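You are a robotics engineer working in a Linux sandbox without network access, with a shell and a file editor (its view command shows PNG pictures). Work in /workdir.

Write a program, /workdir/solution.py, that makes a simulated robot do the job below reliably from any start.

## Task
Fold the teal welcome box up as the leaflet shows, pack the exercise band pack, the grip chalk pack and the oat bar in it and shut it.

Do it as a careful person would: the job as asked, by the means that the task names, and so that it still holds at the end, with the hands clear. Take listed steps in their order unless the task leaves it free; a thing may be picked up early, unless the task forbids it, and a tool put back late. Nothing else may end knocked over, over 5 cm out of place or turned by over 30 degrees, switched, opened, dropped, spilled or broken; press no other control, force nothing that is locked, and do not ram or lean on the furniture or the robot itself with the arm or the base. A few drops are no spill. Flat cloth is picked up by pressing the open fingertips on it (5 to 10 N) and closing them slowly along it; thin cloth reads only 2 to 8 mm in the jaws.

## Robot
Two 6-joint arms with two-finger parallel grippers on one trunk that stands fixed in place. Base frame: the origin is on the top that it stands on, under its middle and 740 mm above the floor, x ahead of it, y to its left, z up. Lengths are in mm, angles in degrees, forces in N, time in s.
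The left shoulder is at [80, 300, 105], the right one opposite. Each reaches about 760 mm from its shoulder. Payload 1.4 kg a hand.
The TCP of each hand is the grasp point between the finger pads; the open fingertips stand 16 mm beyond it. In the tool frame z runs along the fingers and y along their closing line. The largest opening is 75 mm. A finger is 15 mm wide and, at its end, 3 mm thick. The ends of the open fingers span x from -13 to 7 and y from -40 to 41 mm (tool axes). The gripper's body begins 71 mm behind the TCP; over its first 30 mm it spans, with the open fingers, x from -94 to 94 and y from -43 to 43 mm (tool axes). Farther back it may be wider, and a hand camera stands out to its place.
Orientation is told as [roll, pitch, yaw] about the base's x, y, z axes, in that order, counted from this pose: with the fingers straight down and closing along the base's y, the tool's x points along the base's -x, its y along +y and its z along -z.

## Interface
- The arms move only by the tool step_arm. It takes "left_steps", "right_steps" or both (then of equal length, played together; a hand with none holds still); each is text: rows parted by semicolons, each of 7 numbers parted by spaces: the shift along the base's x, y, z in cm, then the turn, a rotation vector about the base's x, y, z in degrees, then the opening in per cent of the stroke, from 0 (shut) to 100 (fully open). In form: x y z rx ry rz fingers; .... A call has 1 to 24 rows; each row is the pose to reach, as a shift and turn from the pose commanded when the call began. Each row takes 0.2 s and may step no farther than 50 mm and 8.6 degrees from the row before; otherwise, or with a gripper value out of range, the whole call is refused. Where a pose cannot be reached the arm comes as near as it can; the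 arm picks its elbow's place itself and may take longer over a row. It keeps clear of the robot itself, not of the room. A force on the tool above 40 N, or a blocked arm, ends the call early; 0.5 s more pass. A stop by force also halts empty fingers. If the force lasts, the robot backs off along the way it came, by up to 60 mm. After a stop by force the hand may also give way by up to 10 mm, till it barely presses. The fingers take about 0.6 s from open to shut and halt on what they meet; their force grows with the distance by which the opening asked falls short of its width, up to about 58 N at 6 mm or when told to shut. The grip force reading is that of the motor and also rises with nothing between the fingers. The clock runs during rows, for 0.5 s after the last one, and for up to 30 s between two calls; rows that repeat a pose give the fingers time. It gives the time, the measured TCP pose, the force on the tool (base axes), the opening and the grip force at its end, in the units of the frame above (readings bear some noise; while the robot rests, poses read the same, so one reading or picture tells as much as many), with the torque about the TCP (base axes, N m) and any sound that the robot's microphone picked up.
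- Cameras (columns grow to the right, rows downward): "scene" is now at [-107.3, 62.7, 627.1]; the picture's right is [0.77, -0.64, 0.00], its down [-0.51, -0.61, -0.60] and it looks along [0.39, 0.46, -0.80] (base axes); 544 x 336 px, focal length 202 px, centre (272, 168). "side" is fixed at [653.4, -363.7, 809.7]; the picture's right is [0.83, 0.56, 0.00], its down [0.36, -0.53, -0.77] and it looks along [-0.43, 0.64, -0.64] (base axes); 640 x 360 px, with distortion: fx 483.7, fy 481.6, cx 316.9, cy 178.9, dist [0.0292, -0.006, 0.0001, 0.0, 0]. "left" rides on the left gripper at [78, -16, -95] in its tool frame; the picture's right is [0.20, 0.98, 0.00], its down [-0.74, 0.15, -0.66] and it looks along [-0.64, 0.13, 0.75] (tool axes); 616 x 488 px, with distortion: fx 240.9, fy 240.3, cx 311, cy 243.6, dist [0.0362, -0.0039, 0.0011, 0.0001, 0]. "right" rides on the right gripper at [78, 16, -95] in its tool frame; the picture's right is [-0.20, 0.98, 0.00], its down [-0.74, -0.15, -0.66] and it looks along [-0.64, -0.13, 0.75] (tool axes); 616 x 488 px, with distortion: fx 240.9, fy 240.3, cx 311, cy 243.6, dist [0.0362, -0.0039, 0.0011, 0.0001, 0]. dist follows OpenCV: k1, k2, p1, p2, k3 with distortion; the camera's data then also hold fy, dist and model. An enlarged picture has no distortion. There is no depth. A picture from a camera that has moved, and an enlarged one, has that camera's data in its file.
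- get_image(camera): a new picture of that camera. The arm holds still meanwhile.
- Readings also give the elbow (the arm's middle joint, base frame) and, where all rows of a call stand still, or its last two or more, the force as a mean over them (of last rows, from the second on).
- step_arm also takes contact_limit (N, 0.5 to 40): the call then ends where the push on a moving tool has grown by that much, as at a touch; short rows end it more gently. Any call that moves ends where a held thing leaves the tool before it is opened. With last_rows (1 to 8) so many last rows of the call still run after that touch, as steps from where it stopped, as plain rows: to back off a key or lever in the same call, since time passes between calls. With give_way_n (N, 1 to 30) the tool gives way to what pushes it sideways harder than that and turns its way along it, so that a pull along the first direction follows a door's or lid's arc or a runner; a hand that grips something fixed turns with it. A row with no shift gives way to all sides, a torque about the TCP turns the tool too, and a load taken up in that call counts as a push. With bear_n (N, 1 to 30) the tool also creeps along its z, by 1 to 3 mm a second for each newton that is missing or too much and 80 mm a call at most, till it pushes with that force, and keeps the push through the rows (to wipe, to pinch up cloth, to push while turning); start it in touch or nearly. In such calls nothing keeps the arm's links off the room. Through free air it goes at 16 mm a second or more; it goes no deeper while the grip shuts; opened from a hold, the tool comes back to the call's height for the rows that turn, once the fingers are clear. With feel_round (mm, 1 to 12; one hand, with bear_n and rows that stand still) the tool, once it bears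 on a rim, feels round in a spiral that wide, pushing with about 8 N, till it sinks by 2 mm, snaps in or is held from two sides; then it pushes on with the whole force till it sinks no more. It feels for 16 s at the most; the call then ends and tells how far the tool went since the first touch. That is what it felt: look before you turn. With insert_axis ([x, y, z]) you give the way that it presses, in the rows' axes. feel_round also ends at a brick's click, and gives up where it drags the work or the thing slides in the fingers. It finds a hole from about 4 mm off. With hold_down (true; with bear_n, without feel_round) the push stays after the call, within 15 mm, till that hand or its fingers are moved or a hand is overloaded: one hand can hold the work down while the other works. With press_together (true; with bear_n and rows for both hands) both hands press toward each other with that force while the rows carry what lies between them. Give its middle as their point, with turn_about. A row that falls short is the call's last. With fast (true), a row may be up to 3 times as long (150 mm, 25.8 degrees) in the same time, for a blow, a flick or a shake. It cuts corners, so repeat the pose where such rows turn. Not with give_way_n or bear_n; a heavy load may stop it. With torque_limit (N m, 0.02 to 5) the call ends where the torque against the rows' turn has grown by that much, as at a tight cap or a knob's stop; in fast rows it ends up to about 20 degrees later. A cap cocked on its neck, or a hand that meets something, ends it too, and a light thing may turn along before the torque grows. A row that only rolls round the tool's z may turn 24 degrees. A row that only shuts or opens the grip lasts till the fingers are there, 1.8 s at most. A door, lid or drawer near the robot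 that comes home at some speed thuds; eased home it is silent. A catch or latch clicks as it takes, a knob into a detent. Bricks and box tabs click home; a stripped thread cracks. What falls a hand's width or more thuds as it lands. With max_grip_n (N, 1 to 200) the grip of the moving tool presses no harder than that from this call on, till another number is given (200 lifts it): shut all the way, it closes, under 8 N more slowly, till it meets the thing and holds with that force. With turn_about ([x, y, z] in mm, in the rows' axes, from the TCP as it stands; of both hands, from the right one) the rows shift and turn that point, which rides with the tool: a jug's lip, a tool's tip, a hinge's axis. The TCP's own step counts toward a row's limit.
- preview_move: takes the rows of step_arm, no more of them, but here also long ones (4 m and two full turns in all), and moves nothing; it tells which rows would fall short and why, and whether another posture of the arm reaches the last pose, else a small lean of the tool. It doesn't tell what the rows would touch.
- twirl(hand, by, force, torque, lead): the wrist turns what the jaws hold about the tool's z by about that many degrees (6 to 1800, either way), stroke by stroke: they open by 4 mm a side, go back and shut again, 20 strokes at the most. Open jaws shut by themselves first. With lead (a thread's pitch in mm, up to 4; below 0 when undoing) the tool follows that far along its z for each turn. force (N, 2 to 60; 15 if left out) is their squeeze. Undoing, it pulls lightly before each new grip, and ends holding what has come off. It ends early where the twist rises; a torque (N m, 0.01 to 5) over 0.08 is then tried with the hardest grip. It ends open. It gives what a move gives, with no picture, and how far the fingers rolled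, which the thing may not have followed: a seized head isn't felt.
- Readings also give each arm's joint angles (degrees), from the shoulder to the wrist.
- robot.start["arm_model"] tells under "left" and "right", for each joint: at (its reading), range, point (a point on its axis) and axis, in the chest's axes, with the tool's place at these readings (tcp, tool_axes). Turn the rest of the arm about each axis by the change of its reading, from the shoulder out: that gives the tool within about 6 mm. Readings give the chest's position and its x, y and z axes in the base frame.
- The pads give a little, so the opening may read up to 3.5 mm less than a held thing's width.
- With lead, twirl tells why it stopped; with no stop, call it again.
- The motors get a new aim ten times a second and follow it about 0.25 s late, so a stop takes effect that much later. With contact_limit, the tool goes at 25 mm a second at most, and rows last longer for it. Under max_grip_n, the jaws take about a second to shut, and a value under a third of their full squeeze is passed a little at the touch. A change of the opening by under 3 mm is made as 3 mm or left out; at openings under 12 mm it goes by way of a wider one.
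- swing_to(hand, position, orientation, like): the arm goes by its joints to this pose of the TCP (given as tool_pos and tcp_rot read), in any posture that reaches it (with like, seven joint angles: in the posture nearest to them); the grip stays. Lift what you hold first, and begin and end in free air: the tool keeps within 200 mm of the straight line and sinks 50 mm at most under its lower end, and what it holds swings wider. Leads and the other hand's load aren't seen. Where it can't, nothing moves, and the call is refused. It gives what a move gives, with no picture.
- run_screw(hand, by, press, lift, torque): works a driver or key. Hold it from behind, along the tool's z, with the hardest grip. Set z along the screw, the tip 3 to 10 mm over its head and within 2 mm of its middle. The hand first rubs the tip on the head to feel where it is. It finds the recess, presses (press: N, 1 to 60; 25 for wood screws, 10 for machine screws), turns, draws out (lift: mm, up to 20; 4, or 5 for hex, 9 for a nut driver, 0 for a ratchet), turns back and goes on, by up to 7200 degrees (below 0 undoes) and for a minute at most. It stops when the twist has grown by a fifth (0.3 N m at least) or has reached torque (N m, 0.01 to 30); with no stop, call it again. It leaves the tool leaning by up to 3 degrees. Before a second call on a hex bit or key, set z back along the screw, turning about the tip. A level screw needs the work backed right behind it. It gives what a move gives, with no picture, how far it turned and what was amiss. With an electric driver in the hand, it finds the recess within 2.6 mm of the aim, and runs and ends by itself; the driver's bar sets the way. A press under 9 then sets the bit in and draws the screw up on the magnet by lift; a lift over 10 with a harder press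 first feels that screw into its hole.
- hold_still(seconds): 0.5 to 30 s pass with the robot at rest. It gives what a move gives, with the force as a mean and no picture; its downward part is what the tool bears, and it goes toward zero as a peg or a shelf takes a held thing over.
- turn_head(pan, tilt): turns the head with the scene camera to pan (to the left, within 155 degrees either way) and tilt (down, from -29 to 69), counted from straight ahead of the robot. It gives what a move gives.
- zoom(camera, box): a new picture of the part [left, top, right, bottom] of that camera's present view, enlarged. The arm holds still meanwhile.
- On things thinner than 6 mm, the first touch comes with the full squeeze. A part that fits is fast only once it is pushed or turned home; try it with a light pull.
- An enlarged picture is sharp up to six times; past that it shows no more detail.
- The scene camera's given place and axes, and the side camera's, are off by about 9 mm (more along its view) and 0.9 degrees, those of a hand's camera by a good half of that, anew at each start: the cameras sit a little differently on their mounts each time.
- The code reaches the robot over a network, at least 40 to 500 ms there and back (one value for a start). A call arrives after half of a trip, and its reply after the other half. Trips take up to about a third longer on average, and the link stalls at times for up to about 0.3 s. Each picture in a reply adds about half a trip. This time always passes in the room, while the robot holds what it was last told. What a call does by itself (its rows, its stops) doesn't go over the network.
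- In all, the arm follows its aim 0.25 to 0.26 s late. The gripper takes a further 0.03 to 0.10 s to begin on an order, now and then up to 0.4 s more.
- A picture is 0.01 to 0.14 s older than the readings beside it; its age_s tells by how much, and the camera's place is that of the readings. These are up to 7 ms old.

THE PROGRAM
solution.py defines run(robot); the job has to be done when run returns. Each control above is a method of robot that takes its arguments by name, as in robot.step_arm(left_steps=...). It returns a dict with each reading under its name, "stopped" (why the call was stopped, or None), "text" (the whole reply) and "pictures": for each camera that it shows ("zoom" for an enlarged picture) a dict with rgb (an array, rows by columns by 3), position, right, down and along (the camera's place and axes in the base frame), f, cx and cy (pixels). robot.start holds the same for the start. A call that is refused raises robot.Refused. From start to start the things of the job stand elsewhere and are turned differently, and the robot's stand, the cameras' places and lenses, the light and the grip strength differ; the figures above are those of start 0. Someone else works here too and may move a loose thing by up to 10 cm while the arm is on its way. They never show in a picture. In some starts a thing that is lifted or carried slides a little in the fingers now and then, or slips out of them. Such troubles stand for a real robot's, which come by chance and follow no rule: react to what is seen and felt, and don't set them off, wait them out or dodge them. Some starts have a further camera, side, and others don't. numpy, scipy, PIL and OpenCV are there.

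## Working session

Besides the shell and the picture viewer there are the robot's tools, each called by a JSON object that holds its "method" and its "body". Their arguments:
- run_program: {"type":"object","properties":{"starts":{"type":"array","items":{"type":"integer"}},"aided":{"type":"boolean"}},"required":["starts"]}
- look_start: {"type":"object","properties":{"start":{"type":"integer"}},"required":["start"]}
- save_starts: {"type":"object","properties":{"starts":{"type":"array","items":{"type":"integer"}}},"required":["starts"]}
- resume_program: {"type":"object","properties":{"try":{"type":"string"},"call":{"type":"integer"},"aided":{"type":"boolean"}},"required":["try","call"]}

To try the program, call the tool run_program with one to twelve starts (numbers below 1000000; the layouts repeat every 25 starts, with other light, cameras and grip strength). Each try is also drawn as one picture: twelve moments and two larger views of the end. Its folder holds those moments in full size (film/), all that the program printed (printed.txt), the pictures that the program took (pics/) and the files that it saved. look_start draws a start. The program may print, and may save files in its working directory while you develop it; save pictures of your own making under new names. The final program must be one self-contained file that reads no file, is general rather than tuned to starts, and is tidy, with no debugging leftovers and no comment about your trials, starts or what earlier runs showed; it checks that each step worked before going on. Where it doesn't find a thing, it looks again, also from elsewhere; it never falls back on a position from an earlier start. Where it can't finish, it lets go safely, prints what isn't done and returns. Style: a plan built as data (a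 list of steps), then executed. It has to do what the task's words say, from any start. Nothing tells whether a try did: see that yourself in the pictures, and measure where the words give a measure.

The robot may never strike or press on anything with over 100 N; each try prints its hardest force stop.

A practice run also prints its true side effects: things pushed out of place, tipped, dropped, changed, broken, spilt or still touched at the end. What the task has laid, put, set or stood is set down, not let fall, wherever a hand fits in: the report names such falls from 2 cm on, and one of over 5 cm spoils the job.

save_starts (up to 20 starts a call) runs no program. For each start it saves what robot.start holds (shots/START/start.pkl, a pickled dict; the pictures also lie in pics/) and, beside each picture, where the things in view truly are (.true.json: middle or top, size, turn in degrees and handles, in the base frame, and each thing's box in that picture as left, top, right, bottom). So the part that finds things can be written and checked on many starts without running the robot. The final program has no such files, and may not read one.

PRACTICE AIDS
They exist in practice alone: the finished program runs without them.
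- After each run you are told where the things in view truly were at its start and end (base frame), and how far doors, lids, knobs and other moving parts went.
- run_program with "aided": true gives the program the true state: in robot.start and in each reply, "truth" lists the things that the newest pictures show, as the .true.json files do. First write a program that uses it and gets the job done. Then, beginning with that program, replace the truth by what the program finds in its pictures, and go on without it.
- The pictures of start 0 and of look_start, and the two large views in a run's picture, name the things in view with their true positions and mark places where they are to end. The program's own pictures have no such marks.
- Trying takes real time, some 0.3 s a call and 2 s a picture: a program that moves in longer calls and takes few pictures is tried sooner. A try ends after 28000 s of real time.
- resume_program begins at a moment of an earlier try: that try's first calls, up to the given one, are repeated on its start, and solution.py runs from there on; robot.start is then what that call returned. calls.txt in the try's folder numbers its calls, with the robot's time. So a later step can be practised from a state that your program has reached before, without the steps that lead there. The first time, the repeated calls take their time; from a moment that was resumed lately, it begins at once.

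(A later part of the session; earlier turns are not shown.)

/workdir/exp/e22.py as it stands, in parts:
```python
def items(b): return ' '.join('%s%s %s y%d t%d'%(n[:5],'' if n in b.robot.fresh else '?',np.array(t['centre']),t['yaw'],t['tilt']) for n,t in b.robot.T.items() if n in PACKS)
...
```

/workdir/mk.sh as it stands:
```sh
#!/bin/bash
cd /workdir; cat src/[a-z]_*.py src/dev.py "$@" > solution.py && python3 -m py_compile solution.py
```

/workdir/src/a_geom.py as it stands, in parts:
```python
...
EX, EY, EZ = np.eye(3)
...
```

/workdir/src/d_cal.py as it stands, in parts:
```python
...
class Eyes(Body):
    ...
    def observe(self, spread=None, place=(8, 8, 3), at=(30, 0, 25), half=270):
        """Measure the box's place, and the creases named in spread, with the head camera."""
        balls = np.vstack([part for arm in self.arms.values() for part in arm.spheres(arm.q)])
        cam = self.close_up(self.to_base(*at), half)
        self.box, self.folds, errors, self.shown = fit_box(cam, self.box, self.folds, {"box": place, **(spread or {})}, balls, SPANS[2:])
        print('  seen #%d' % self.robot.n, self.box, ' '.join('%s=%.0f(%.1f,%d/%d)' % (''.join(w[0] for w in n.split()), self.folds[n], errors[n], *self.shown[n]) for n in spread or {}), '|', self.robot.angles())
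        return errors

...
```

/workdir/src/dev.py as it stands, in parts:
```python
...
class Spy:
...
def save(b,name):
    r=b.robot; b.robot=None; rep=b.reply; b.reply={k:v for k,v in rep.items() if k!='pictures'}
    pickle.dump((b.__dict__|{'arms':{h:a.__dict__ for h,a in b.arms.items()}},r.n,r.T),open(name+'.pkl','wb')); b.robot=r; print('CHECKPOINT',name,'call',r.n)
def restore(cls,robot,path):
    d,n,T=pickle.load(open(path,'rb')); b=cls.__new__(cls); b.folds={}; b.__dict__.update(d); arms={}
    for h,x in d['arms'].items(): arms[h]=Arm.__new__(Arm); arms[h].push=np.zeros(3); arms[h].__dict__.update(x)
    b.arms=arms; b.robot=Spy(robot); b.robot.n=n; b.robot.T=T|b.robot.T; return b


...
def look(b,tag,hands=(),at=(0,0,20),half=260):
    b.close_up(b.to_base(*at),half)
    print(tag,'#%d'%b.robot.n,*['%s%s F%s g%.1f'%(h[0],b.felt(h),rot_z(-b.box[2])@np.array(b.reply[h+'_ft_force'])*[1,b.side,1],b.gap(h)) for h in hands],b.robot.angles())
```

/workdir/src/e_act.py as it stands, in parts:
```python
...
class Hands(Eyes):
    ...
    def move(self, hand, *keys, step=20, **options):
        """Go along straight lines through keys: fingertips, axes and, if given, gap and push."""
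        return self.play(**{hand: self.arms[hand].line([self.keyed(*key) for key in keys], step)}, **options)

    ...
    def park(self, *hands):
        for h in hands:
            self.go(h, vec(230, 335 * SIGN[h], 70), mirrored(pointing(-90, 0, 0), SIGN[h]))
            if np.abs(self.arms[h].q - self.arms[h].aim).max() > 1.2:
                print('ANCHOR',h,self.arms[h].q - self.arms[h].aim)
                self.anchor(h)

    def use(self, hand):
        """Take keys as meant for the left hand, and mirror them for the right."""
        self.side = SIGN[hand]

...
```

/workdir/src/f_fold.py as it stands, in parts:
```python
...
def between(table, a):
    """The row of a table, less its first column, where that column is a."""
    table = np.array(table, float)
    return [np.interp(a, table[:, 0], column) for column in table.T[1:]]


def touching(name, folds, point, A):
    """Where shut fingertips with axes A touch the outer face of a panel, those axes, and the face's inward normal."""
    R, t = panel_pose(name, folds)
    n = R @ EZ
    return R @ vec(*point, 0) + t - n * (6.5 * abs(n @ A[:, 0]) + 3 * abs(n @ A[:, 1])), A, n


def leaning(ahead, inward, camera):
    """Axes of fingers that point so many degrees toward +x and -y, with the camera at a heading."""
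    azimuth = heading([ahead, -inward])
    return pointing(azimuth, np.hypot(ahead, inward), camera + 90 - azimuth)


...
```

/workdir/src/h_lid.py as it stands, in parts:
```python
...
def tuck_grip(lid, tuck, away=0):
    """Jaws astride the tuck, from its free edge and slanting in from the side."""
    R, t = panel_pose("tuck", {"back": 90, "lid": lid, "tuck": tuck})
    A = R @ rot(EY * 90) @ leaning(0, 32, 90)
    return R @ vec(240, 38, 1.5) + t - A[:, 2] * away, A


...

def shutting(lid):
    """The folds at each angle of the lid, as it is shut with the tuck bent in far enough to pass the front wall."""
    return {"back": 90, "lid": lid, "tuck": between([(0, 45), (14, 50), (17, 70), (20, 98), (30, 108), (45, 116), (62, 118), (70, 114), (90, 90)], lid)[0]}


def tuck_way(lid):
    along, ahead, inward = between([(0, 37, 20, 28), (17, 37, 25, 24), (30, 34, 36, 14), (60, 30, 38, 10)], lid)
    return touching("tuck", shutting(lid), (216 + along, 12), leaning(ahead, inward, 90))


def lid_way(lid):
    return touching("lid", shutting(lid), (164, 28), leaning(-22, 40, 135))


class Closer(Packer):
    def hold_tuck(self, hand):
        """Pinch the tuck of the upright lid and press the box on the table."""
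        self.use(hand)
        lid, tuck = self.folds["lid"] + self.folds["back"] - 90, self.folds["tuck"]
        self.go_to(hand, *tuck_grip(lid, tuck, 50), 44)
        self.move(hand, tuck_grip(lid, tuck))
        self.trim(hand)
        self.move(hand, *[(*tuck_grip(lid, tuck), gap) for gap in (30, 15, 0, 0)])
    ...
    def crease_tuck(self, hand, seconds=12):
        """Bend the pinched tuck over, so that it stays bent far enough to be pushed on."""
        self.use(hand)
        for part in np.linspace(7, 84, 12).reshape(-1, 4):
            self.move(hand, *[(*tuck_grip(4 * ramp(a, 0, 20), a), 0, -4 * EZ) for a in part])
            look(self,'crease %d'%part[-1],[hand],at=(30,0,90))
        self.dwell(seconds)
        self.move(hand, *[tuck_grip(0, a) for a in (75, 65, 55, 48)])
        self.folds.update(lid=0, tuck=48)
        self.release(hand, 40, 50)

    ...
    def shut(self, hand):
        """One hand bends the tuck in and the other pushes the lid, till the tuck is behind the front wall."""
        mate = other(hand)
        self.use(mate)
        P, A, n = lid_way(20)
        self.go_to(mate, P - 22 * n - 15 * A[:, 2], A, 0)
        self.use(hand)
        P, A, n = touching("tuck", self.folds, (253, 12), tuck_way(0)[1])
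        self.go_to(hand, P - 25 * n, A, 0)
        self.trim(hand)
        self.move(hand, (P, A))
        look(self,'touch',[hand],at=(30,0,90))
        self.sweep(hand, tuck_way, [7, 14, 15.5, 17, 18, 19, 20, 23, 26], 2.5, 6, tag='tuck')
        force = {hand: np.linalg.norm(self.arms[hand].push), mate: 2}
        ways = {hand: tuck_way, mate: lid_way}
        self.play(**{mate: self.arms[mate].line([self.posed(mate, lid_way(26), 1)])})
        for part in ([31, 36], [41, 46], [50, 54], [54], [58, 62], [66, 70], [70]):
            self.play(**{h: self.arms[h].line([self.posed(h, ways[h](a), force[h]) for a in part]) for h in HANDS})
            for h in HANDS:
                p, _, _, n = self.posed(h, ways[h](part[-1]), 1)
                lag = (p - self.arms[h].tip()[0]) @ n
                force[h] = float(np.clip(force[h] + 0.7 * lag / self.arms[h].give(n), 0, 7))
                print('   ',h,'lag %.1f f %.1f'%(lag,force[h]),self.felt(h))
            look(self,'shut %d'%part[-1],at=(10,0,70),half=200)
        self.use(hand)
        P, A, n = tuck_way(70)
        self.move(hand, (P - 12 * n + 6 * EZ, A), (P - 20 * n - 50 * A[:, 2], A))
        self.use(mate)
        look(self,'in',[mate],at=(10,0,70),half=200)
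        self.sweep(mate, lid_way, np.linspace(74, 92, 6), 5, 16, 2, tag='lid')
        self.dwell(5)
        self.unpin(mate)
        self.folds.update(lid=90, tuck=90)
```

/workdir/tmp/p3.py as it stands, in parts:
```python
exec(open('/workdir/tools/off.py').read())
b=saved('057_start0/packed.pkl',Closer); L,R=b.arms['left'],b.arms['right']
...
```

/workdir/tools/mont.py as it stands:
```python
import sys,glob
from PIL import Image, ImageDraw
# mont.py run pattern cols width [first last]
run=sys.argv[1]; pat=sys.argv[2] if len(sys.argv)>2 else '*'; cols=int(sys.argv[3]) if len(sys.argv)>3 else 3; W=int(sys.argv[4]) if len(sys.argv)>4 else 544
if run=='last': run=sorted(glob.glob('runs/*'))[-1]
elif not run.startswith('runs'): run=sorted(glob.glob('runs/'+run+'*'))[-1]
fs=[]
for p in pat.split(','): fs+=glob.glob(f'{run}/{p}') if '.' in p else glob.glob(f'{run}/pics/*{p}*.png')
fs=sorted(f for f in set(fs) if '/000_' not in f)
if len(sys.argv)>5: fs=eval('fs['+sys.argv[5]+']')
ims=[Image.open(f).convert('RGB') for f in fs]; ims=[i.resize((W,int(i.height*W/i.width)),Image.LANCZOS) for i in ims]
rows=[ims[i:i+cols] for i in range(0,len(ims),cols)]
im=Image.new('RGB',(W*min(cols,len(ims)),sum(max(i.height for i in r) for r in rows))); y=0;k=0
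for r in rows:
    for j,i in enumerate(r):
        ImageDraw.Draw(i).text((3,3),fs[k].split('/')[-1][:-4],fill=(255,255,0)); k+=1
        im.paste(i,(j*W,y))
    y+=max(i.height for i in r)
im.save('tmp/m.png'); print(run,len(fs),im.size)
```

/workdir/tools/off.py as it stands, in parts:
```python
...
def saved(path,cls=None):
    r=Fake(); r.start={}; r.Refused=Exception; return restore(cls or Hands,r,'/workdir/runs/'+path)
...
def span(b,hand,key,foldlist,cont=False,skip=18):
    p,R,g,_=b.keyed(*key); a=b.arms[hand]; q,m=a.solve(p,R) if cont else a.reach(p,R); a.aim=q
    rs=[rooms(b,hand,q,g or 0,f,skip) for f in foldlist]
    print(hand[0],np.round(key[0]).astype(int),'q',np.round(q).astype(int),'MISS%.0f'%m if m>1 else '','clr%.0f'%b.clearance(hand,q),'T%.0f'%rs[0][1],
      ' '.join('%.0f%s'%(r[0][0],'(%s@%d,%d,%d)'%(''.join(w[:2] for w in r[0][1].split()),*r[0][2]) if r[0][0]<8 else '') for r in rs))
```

{"method": "resume_program", "body": {"try": "runs/057_start0", "call": 463, "aided": true}}

```text
start 0: the program ran to its end; ended at 881 s after 107 calls; force stops 0; side effects: none; picture: runs/058_start0/film.png
truly, at the start (base frame, mm): teal welcome box middle [217.0, 220.0, 2.0], turned 87.0 degrees; exercise band pack middle [54.0, 572.0, 17.0], turned 91.0 degrees; teal welcome box inside top [213.0, 220.0, 3.0], turned 87.0 degrees; grip chalk pack middle [143.0, 567.0, 17.0], turned 87.0 degrees; oat bar middle [228.0, 563.0, 16.0], turned 84.0 degrees; teal welcome box right front ear middle [304.0, 323.0, 2.0], turned to -0.0 degrees (shut 90.0, open 0.0); teal welcome box front wall middle [299.0, 215.0, 2.0], turned to 0.0 degrees (shut 90.0, open 0.0); teal welcome box right outer wall middle [223.0, 337.0, 2.0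], turned to -0.0 degrees (shut 90.0, open 0.0); teal welcome box right wall top middle [225.0, 369.0, 2.0], turned to 0.0 degrees (shut 90.0, open 0.0); teal welcome box right inner wall middle [227.0, 401.0, 2.0], turned to 0.0 degrees (shut 90.0, open 0.0); teal welcome box left front ear middle [292.0, 106.0, 2.0], turned to -0.0 degrees (shut 90.0, open 0.0); teal welcome box right back ear middle [141.0, 333.0, 2.0], turned to 0.0 degrees (shut 90.0, open 0.0); teal welcome box left outer wall middle [210.0, 102.0, 2.0], turned to -0.0 degrees (shut 90.0, open 0.0); teal welcome box back wall middle [133.0, 225.0, 2.0], turned to -0.0 degrees (shut 90.0, open 0.0); teal welcome box left wall top middle [208.0, 70.0, 2.0], turned to 0.0 degrees (shut 90.0, open 0.0); teal welcome box left inner wall middle [206.0, 38.0, 2.0], turned to 0.0 degrees (shut 90.0, open 0.0)
truly, at the end (base frame, mm): teal welcome box middle [295.0, -2.0, 2.0], turned -116.0 degrees; exercise band pack middle [295.0, -3.0, 12.0], turned -115.0 degrees; oat bar middle [293.0, -11.0, 45.0], turned -116.0 degrees; teal welcome box right wall top middle [257.0, -79.0, 60.0], turned to 87.2 degrees (shut 90.0, open 0.0); teal welcome box right outer wall middle [256.0, -82.0, 31.0], turned to 89.5 degrees (shut 90.0, open 0.0); welcome box board middle [148.0, 567.0, 4.0], turned 87.0 degrees; teal welcome box right lid wing middle [259.0, -70.0, 76.0], turned to 92.5 degrees (shut 90.0, open 0.0); teal welcome box right inner wall middle [259.0, -75.0, 31.0], turned to 92.1 degrees (shut 90.0, open 0.0); teal welcome box right front ear middle [230.0, -65.0, 29.0], turned to 89.5 degrees (shut 90.0, open 0.0); teal welcome box left wall top middle [332.0, 74.0, 60.0], turned to 87.5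 degrees (shut 90.0, open 0.0); teal welcome box left outer wall middle [334.0, 77.0, 31.0], turned to 89.5 degrees (shut 90.0, open 0.0); teal welcome box left lid wing middle [326.0, 65.0, 76.0], turned to 98.2 degrees (shut 90.0, open 0.0); teal welcome box left inner wall middle [331.0, 71.0, 31.0], turned to 91.8 degrees (shut 90.0, open 0.0); teal welcome box tuck flap middle [249.0, 20.0, 111.0], turned to 68.7 degrees (shut 90.0, open 0.0); teal welcome box front wall middle [246.0, 22.0, 30.0], turned to 90.1 degrees (shut 90.0, open 0.0); teal welcome box back wall middle [343.0, -26.0, 31.0], turned to 91.0 degrees (shut 90.0, open 0.0)
truly, parts that move: teal welcome box right front ear turns from 90 (shut) to 0 (open) degrees: -0 at the start, -0 to 89.5 on the way, 89.5 at the end; teal welcome box front wall turns from 90 (shut) to 0 (open) degrees: 0 at the start, 0 to 90.1 on the way, 90.1 at the end; teal welcome box right outer wall turns from 90 (shut) to 0 (open) degrees: -0 at the start, -0 to 89.5 on the way, 89.5 at the end; teal welcome box right wall top turns from 90 (shut) to 0 (open) degrees: 0 at the start, 0 to 87.2 on the way, 87.2 at the end; teal welcome box right inner wall turns from 90 (shut) to 0 (open) degrees: 0 at the start, 0 to 92.1 on the way, 92.1 at the end; teal welcome box left front ear turns from 90 (shut) to 0 (open) degrees: -0 at the start, -0 to -0 on the way, -0 at the end; teal welcome box right back ear turns from 90 (shut) to 0 (open) degrees: 0 at the start, 0 to 0 on the way, 0 at the end; teal welcome box left outer wall turns from 90 (shut) to 0 (open) degrees: -0 at the start, -0 to 89.5 on the way, 89.5 at the end
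lw=98 rlw=154 tf=3
CHECKPOINT wings call 517
crease 28 #519 l[ 28.4  39.7 186.1] F[-0.2 -1.3  8.4] g2.2 box 275,-6,2 y-2 t0 llw=98 l=6 rlw=93 tf=26
crease 56 #521 l[ 25.7  38.7 177.9] F[-0.8 -0.3  6.7] g2.2 box 276,-7,2 y-2 t1 llw=98 l=4 rlw=93 tf=57
crease 84 #523 l[ 22.8  38.  167.6] F[-0.6 -1.1  7. ] g2.2 box 277,-8,2 y-2 t0 llw=98 l=3 rlw=93 tf=85
  seen #529 [280.5 -14.2  -2.5] l=0(0.2,0/11) t=45(0.5,63/69) lw=100(0.8,7/7) rw=94(0.7,14/15) | box 284,-12,2 y-2 t0 llw=98 rlw=93 tf?=46
CHECKPOINT creased call 529
touch #536 l[ 27.4  12.3 196.8] F[ 2.4 -1.6  2.7] g0.0 box 284,-12,2 y-2 t0 llw=98 rlw=93 tf=46
tuck 15 f2.5 lag-1.3 #538 l[-12.1  10.6 174.3] F[ 1.5 -2.4  3.6] g0.0 box 284,-12,2 y-2 t0 llw=98 l=11 rlw=93 tf=68
tuck 19 f2.3 lag3.5 #540 l[-13.3  10.4 155.5] F[ 0.3 -0.1  4.2] g0.0 box 284,-12,2 y-2 t0 llw=98 l=12 rlw=93 tf=92
tuck 26 f3.3 lag-0.7 #542 l[-12.4   9.7 139.3] F[ 0.2 -0.1  4.5] g0.0 box 284,-12,2 y-2 t0 llw=98 l=14 rlw=93 tf=109
    left lag -0.6 f 3.1 [-21.8   9.4 126.5]
    right lag 0.3 f 2.1 [ 29.3  26.9 105.1]
shut 36 #545 box 278,-13,2 y-6 t0 llw=98 l=21 rlw=93 tf=116
    left lag -1.8 f 2.5 [-30.2  11.5 109.5]
    right lag 0.9 f 2.2 [23.3 26.7 99. ]
shut 46 #547 box 281,-14,2 y-8 t0 llw=98 l=34 rlw=93 tf=116
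    left lag -1.7 f 2.0 [-36.4  12.1  95.5]
    right lag 0.2 f 2.3 [17.  26.6 94.4]
shut 54 #549 box 281,-14,2 y-9 t0 llw=98 l=43 rlw=93 tf=116
    left lag -1.1 f 1.7 [-37.   11.3  95.2]
    right lag -0.2 f 2.2 [16.9 26.6 93.9]
shut 54 #551 box 281,-14,2 y-9 t0 llw=98 l=43 rlw=93 tf=116
    left lag -0.8 f 1.5 [-41.   12.2  81.3]
    right lag 0.4 f 2.3 [12.4 26.2 89.1]
shut 62 #553 box 281,-14,2 y-9 t0 llw=98 l=52 rlw=93 tf=116
    left lag -1.3 f 1.3 [-44.5  10.7  66.3]
    right lag 3.6 f 3.1 [10.5 25.8 85.4]
shut 70 #555 box 281,-14,2 y-9 t0 llw=98 l=58 rlw=93 tf=116
    left lag -0.7 f 1.1 [-45.1  10.1  65.9]
    right lag 3.2 f 3.8 [ 9.7 25.6 85.3]
shut 70 #557 box 281,-14,2 y-9 t0 llw=98 l=58 rlw=93 tf=116
in #559 r[ 9.7 25.6 85.3] F[3.7 1.2 3.8] g0.0 box 281,-14,2 y-9 t0 llw=98 l=58 rlw=93 tf=69
lid 77 f5.0 lag0.3 #561 r[ 1.9 27.  77.1] F[4.2 0.2 3.8] g0.0 box 278,-15,2 y-10 t0 llw=98 l=69 rlw=93 tf=68
lid 84 f5.1 lag-0.4 #563 r[ 0.4 26.7 69.3] F[3.3 0.6 4.2] g0.0 box 278,-15,2 y-10 t0 llw=98 l=79 rlw=93 tf=68
lid 92 f5.0 lag1.9 #565 r[-0.5 26.7 64.4] F[0.7 2.1 8. ] g0.0 box 278,-15,2 y-10 t0 llw=98 l=84 rlw=93 tf=61
  seen #570 [279.2   2.6  -4.9] l=95(1.5,7/62) | box 295,-2,2 y-26 t0 llw=98 l?=51 rlw=92 tf=69
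```

```bash
cd /workdir; head -22 runs/058_start0/printed.txt | cut -c1-170; python3 tools/mont.py last 'zoom' 4 400 '-16:'
```

```text
tuck held #473 r[ 55.3  37.3 187.3] F[-2.5  1.6  0.3] g2.2 box 282,-4,2 y-2 t0 
wing 13 f2.0 lag-1.4 #477 l[ 48.6 113.5 124.1] F[4.8 1.9 0.5] g0.0 box 280,-5,2 y-1 t0 llw=8
wing 50 f1.8 lag5.8 #479 l[ 36.5 106.7 126.3] F[4.2 3.2 0.8] g0.0 box 278,-6,2 y0 t0 llw=16 l=2 tf=-4
wing 86 f3.0 lag-1.3 #481 l[ 16.1  83.1 125.3] F[2.8 3.  1.6] g0.0 box 277,-7,2 y0 t0 llw=79 l=2 tf=-4
wing 123 f2.6 lag-1.5 #483 l[ 22.4  60.7 126.4] F[2.7 2.3 0.6] g0.0 box 277,-7,2 y0 t0 llw=127 tf=-3
wing 160 f2.2 lag-0.4 #485 l[ 37.4  41.9 126.8] F[-3.5  1.8 -1.2] g0.0 box 276,-7,2 y-1 t0 llw=164
  seen #493 [273.9  -8.5  -2.3] l=-1(0.4,3/11) t=-1(1.2,46/48) lw=100(0.7,8/8) | box 277,-6,2 y-2 t0 llw=98
tuck held #501 l[ 54.5  40.4 189.7] F[ 3.  -0.2  7.1] g2.2 box 277,-7,2 y-1 t0 llw=98 tf=2
wing 13 f2.0 lag-0.8 #505 r[ 49.6 111.9 125.2] F[4.8 1.4 1.4] g0.0 box 277,-7,2 y-1 t0 llw=98 rlw=10 tf=2
wing 50 f1.9 lag1.2 #507 r[ 32.4 104.1 125.4] F[4.4 2.5 1. ] g0.0 box 277,-7,2 y-2 t0 llw=98 rlw=44 tf=2
wing 86 f2.1 lag-1.1 #509 r[ 14.1  83.4 125.3] F[2.8 2.4 1.1] g0.0 box 277,-7,2 y-2 t0 llw=98 rlw=87 tf=2
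wing 123 f1.7 lag0.0 #511 r[ 19.2  60.3 126. ] F[2.1 1.  0.5] g0.0 box 277,-7,2 y-2 t0 llw=98 rlw=120 tf=2
wing 160 f1.8 lag-0.5 #513 r[ 38.   43.2 126.8] F[-2.1  2.6 -2.2] g0.0 box 277,-7,2 y-1 t1 llw=98 rlw=154 tf=3
CHECKPOINT wings call 517
crease 28 #519 l[ 28.4  39.7 186.1] F[-0.2 -1.3  8.4] g2.2 box 275,-6,2 y-2 t0 llw=98 l=6 rlw=93 tf=26
crease 56 #521 l[ 25.7  38.7 177.9] F[-0.8 -0.3  6.7] g2.2 box 276,-7,2 y-2 t1 llw=98 l=4 rlw=93 tf=57
crease 84 #523 l[ 22.8  38.  167.6] F[-0.6 -1.1  7. ] g2.2 box 277,-8,2 y-2 t0 llw=98 l=3 rlw=93 tf=85
  seen #529 [280.5 -14.2  -2.5] l=0(0.2,0/11) t=45(0.5,63/69) lw=100(0.8,7/7) rw=94(0.7,14/15) | box 284,-12,2 y-2 t0 llw=98 rlw=93 tf?=46
CHECKPOINT creased call 529
touch #536 l[ 27.4  12.3 196.8] F[ 2.4 -1.6  2.7] g0.0 box 284,-12,2 y-2 t0 llw=98 rlw=93 tf=46
tuck 15 f2.5 lag-1.3 #538 l[-12.1  10.6 174.3] F[ 1.5 -2.4  3.6] g0.0 box 284,-12,2 y-2 t0 llw=98 l=11 rlw=93 tf=68
tuck 19 f2.3 lag3.5 #540 l[-13.3  10.4 155.5] F[ 0.3 -0.1  4.2] g0.0 box 284,-12,2 y-2 t0 llw=98 l=12 rlw=93 tf=92
runs/058_start0 16 (1600, 988)
```

View /workdir/tmp/m.png

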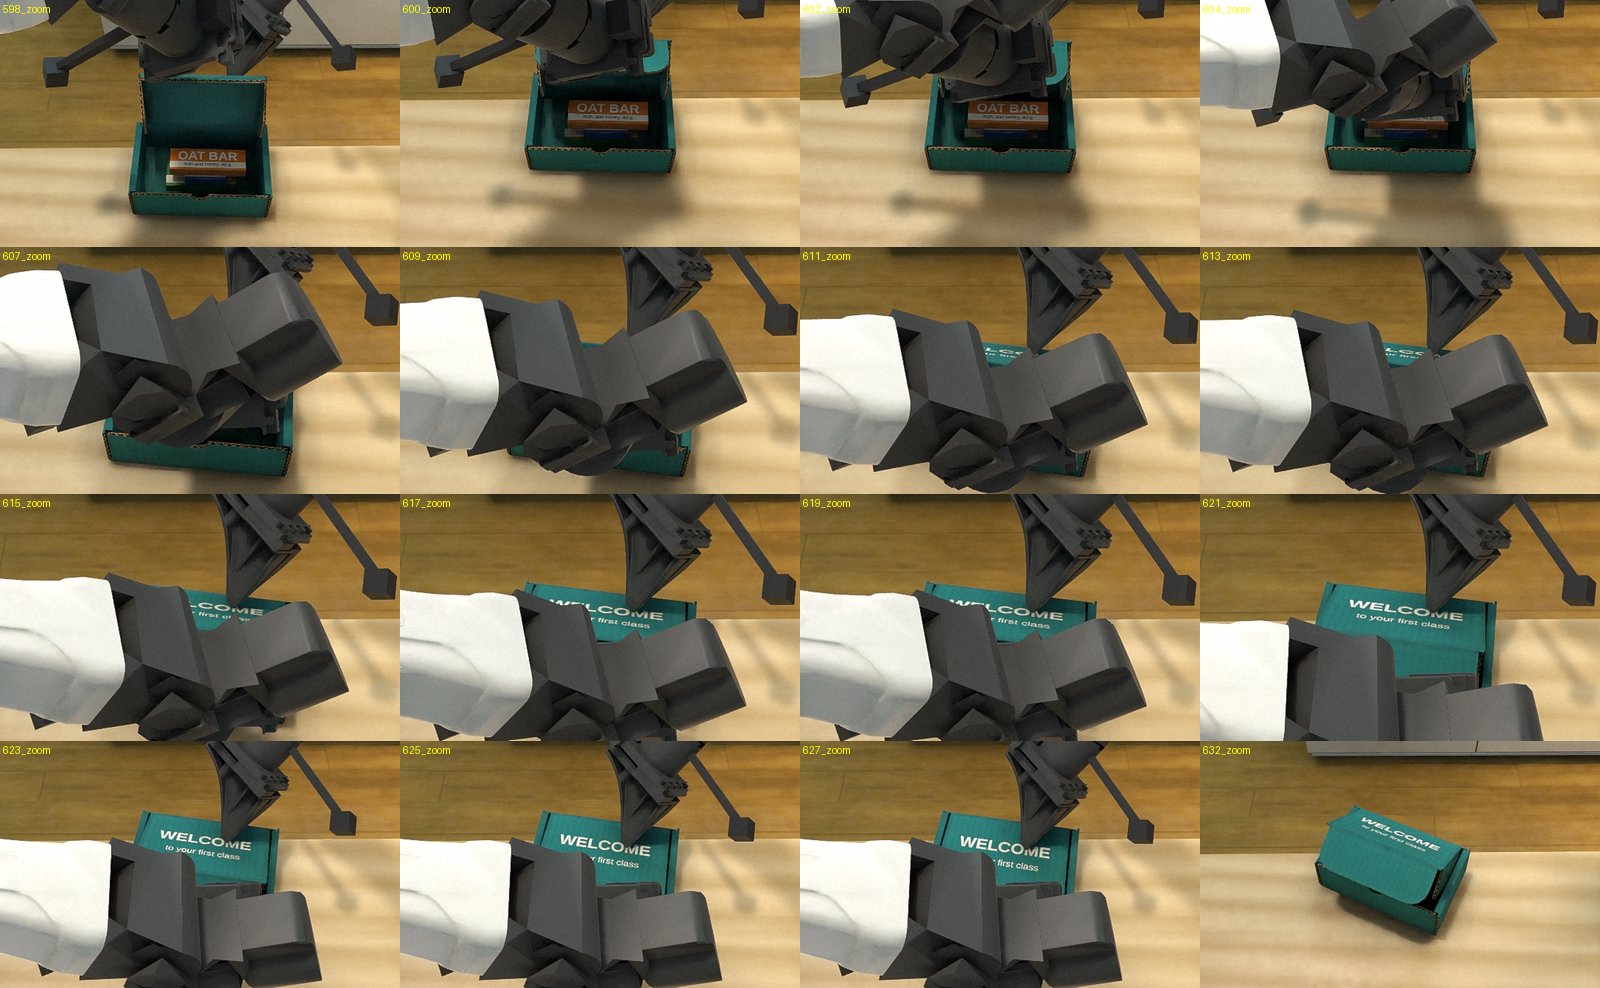

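```bash
cd /workdir
python3 - <<'E'
s=open('src/h_lid.py').read()
a=s.index('def shutting'); b=s.index('class Closer')
s=s[:a]+'''def shutting(lid):
    """The folds at each angle of the lid, as it is shut with the tuck bent in far enough to pass the front wall."""
    return {"back": 90, "lid": lid, "tuck": between([(0, 45), (8, 54), (11, 72), (13, 96), (16, 110), (45, 116), (68, 117), (74, 113), (82, 103), (90, 90)], lid)[0]}


def tuck_way(lid):
    along, ahead, inward = between([(0, 33, 20, 28), (11, 33, 25, 26), (25, 32, 34, 22), (60, 30, 38, 18), (70, 26, 38, 18), (82, 6, 38, 18)], lid)
    return touching("tuck", shutting(lid), (216 + along, 8), leaning(ahead, inward, 90))


def lid_way(lid):
    return touching("lid", shutting(lid), (178, 14), leaning(-26, 42, 135))


'''+s[b:]
s=s.replace('self.move(hand, *[tuck_grip(0, a) for a in (75, 65, 55, 48)])','self.move(hand, *[(*tuck_grip(2, a), 0, -4 * EZ) for a in (75, 65, 55, 46)])')
s=s.replace('lid_way(20)','lid_way(12)').replace('(253, 12)','(249, 8)').replace('[7, 14, 15.5, 17, 18, 19, 20, 23, 26]','[4, 8, 9.5, 11, 12, 12.5, 13, 14.5, 16]').replace('lid_way(26), 1)','lid_way(15), 1)')
s=s.replace('([31, 36], [41, 46], [50, 54], [54], [58, 62], [66, 70], [70])','([20, 25], [30, 36], [42, 48], [53, 58], [62, 66], [70, 74], [77, 80])')
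s=s.replace('P, A, n = tuck_way(70)','P, A, n = tuck_way(80)').replace('np.linspace(74, 92, 6)','np.linspace(83, 92, 4)')
s=s.replace("        self.folds.update(lid=90, tuck=90)\n","        self.folds.update(lid=90, tuck=90)\n")
open('src/h_lid.py','w').write(s)
E
cat > tmp/p2.py <<'E'
exec(open('/workdir/tools/off.py').read())
b=saved('058_start0/creased.pkl',Closer)
base={k:v for k,v in b.folds.items()}
for d in (0,8,11,13,16,30,45,60,70,80):
    f={**base,**shutting(d)}; print(d,end=' ')
    b.use('left'); span(b,'left',(*tuck_way(d)[:2],0),[f],cont=d>0)
    b.use('right'); span(b,'right',(*lid_way(max(d,12))[:2],0),[{**base,**shutting(max(d,12))}],cont=d>0)
E
python3 tmp/p2.py
cat > exp/e24.py <<'E'
def run(robot):
    b=restore(Closer,robot,'/workdir/runs/058_start0/creased.pkl'); Spy.late=True
    b.shut('left'); look(b,'up',at=(0,0,50),half=150); b.park('left','right'); b.observe({'lid':10},at=(0,0,50),half=180); save(b,'shut')
E
./mk.sh exp/e24.py
```

```text
0 l [ 35   8 191] q [ 51   5  86  57  87 -40]  clr185 T204 5(tu@7,-6,-22)
r [ 48  14 126] q [ 27  31  72  77  42 -18]  clr32 T134 10
8 l [ 13   8 183] q [ 56   1  93  53  93 -37]  clr41 T196 9
r [ 48  14 126] q [ 27  31  72  77  42 -18]  clr41 T134 10
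11 l [  2   8 171] q [ 58  -1  99  49  96 -35]  clr44 T184 15
r [ 48  14 126] q [ 27  31  72  77  42 -18]  clr44 T134 10
13 l [ -2   8 154] q [ 60  -2 104  45  98 -35]  clr41 T167 19
r [ 47  14 126] q [ 27  31  73  76  42 -18]  clr40 T134 10
16 l [ -4   8 144] q [ 61  -2 107  42 101 -34]  clr38 T156 19
r [ 43  14 125] q [ 27  30  74  75  42 -18]  clr35 T134 11
30 l [-21   8 127] q [ 68  -3 113  37 111 -31]  clr48 T138 19
r [ 27  14 120] q [ 28  26  81  71  42 -16]  clr33 T128 14
45 l [-34   8 105] q [ 72  -2 118  34 116 -28]  clr47 T116 16
r [ 12  14 111] q [ 30  23  87  66  42 -14]  clr32 T119 16
60 l [-42   8  82] q [ 74   0 121  30 119 -26]  clr42 T92 12
r [ 0 14 98] q [ 31  21  93  61  42 -13]  clr30 T106 15
70 l [-45   8  69] q [ 75   1 124  27 119 -25]  clr34 T79 9
r [-6 14 88] q [ 31  20  97  58  42 -12]  clr27 T96 15
80 l [-52   8  68] q [ 76   0 124  27 120 -24]  clr33 T79 12
r [-10  14  76] q [ 31  20 100  55  42 -11]  clr29 T85 13
```

```bash
cd /workdir && ls && wc -l src/* && cat mk.sh && cat exp/e24.py
```

```text
__pycache__
exp
mk.sh
old
pics
runs
shots
solution.py
src
start0
tmp
tools
  100 src/a_geom.py
  278 src/b_arm.py
   29 src/box0.py
  304 src/c_vis.py
  218 src/d_cal.py
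   47 src/dev.py
   98 src/e_act.py
  296 src/f_fold.py
  111 src/g_pack.py
  105 src/h_lid.py
   94 src/lib0.py
   14 src/tips0.py
   37 src/vis0.py
 1731 total
#!/bin/bash
cd /workdir; cat src/[a-z]_*.py src/dev.py "$@" > solution.py && python3 -m py_compile solution.py
def run(robot):
    b=restore(Closer,robot,'/workdir/runs/058_start0/creased.pkl'); Spy.late=True
    b.shut('left'); look(b,'up',at=(0,0,50),half=150); b.park('left','right'); b.observe({'lid':10},at=(0,0,50),half=180); save(b,'shut')
```

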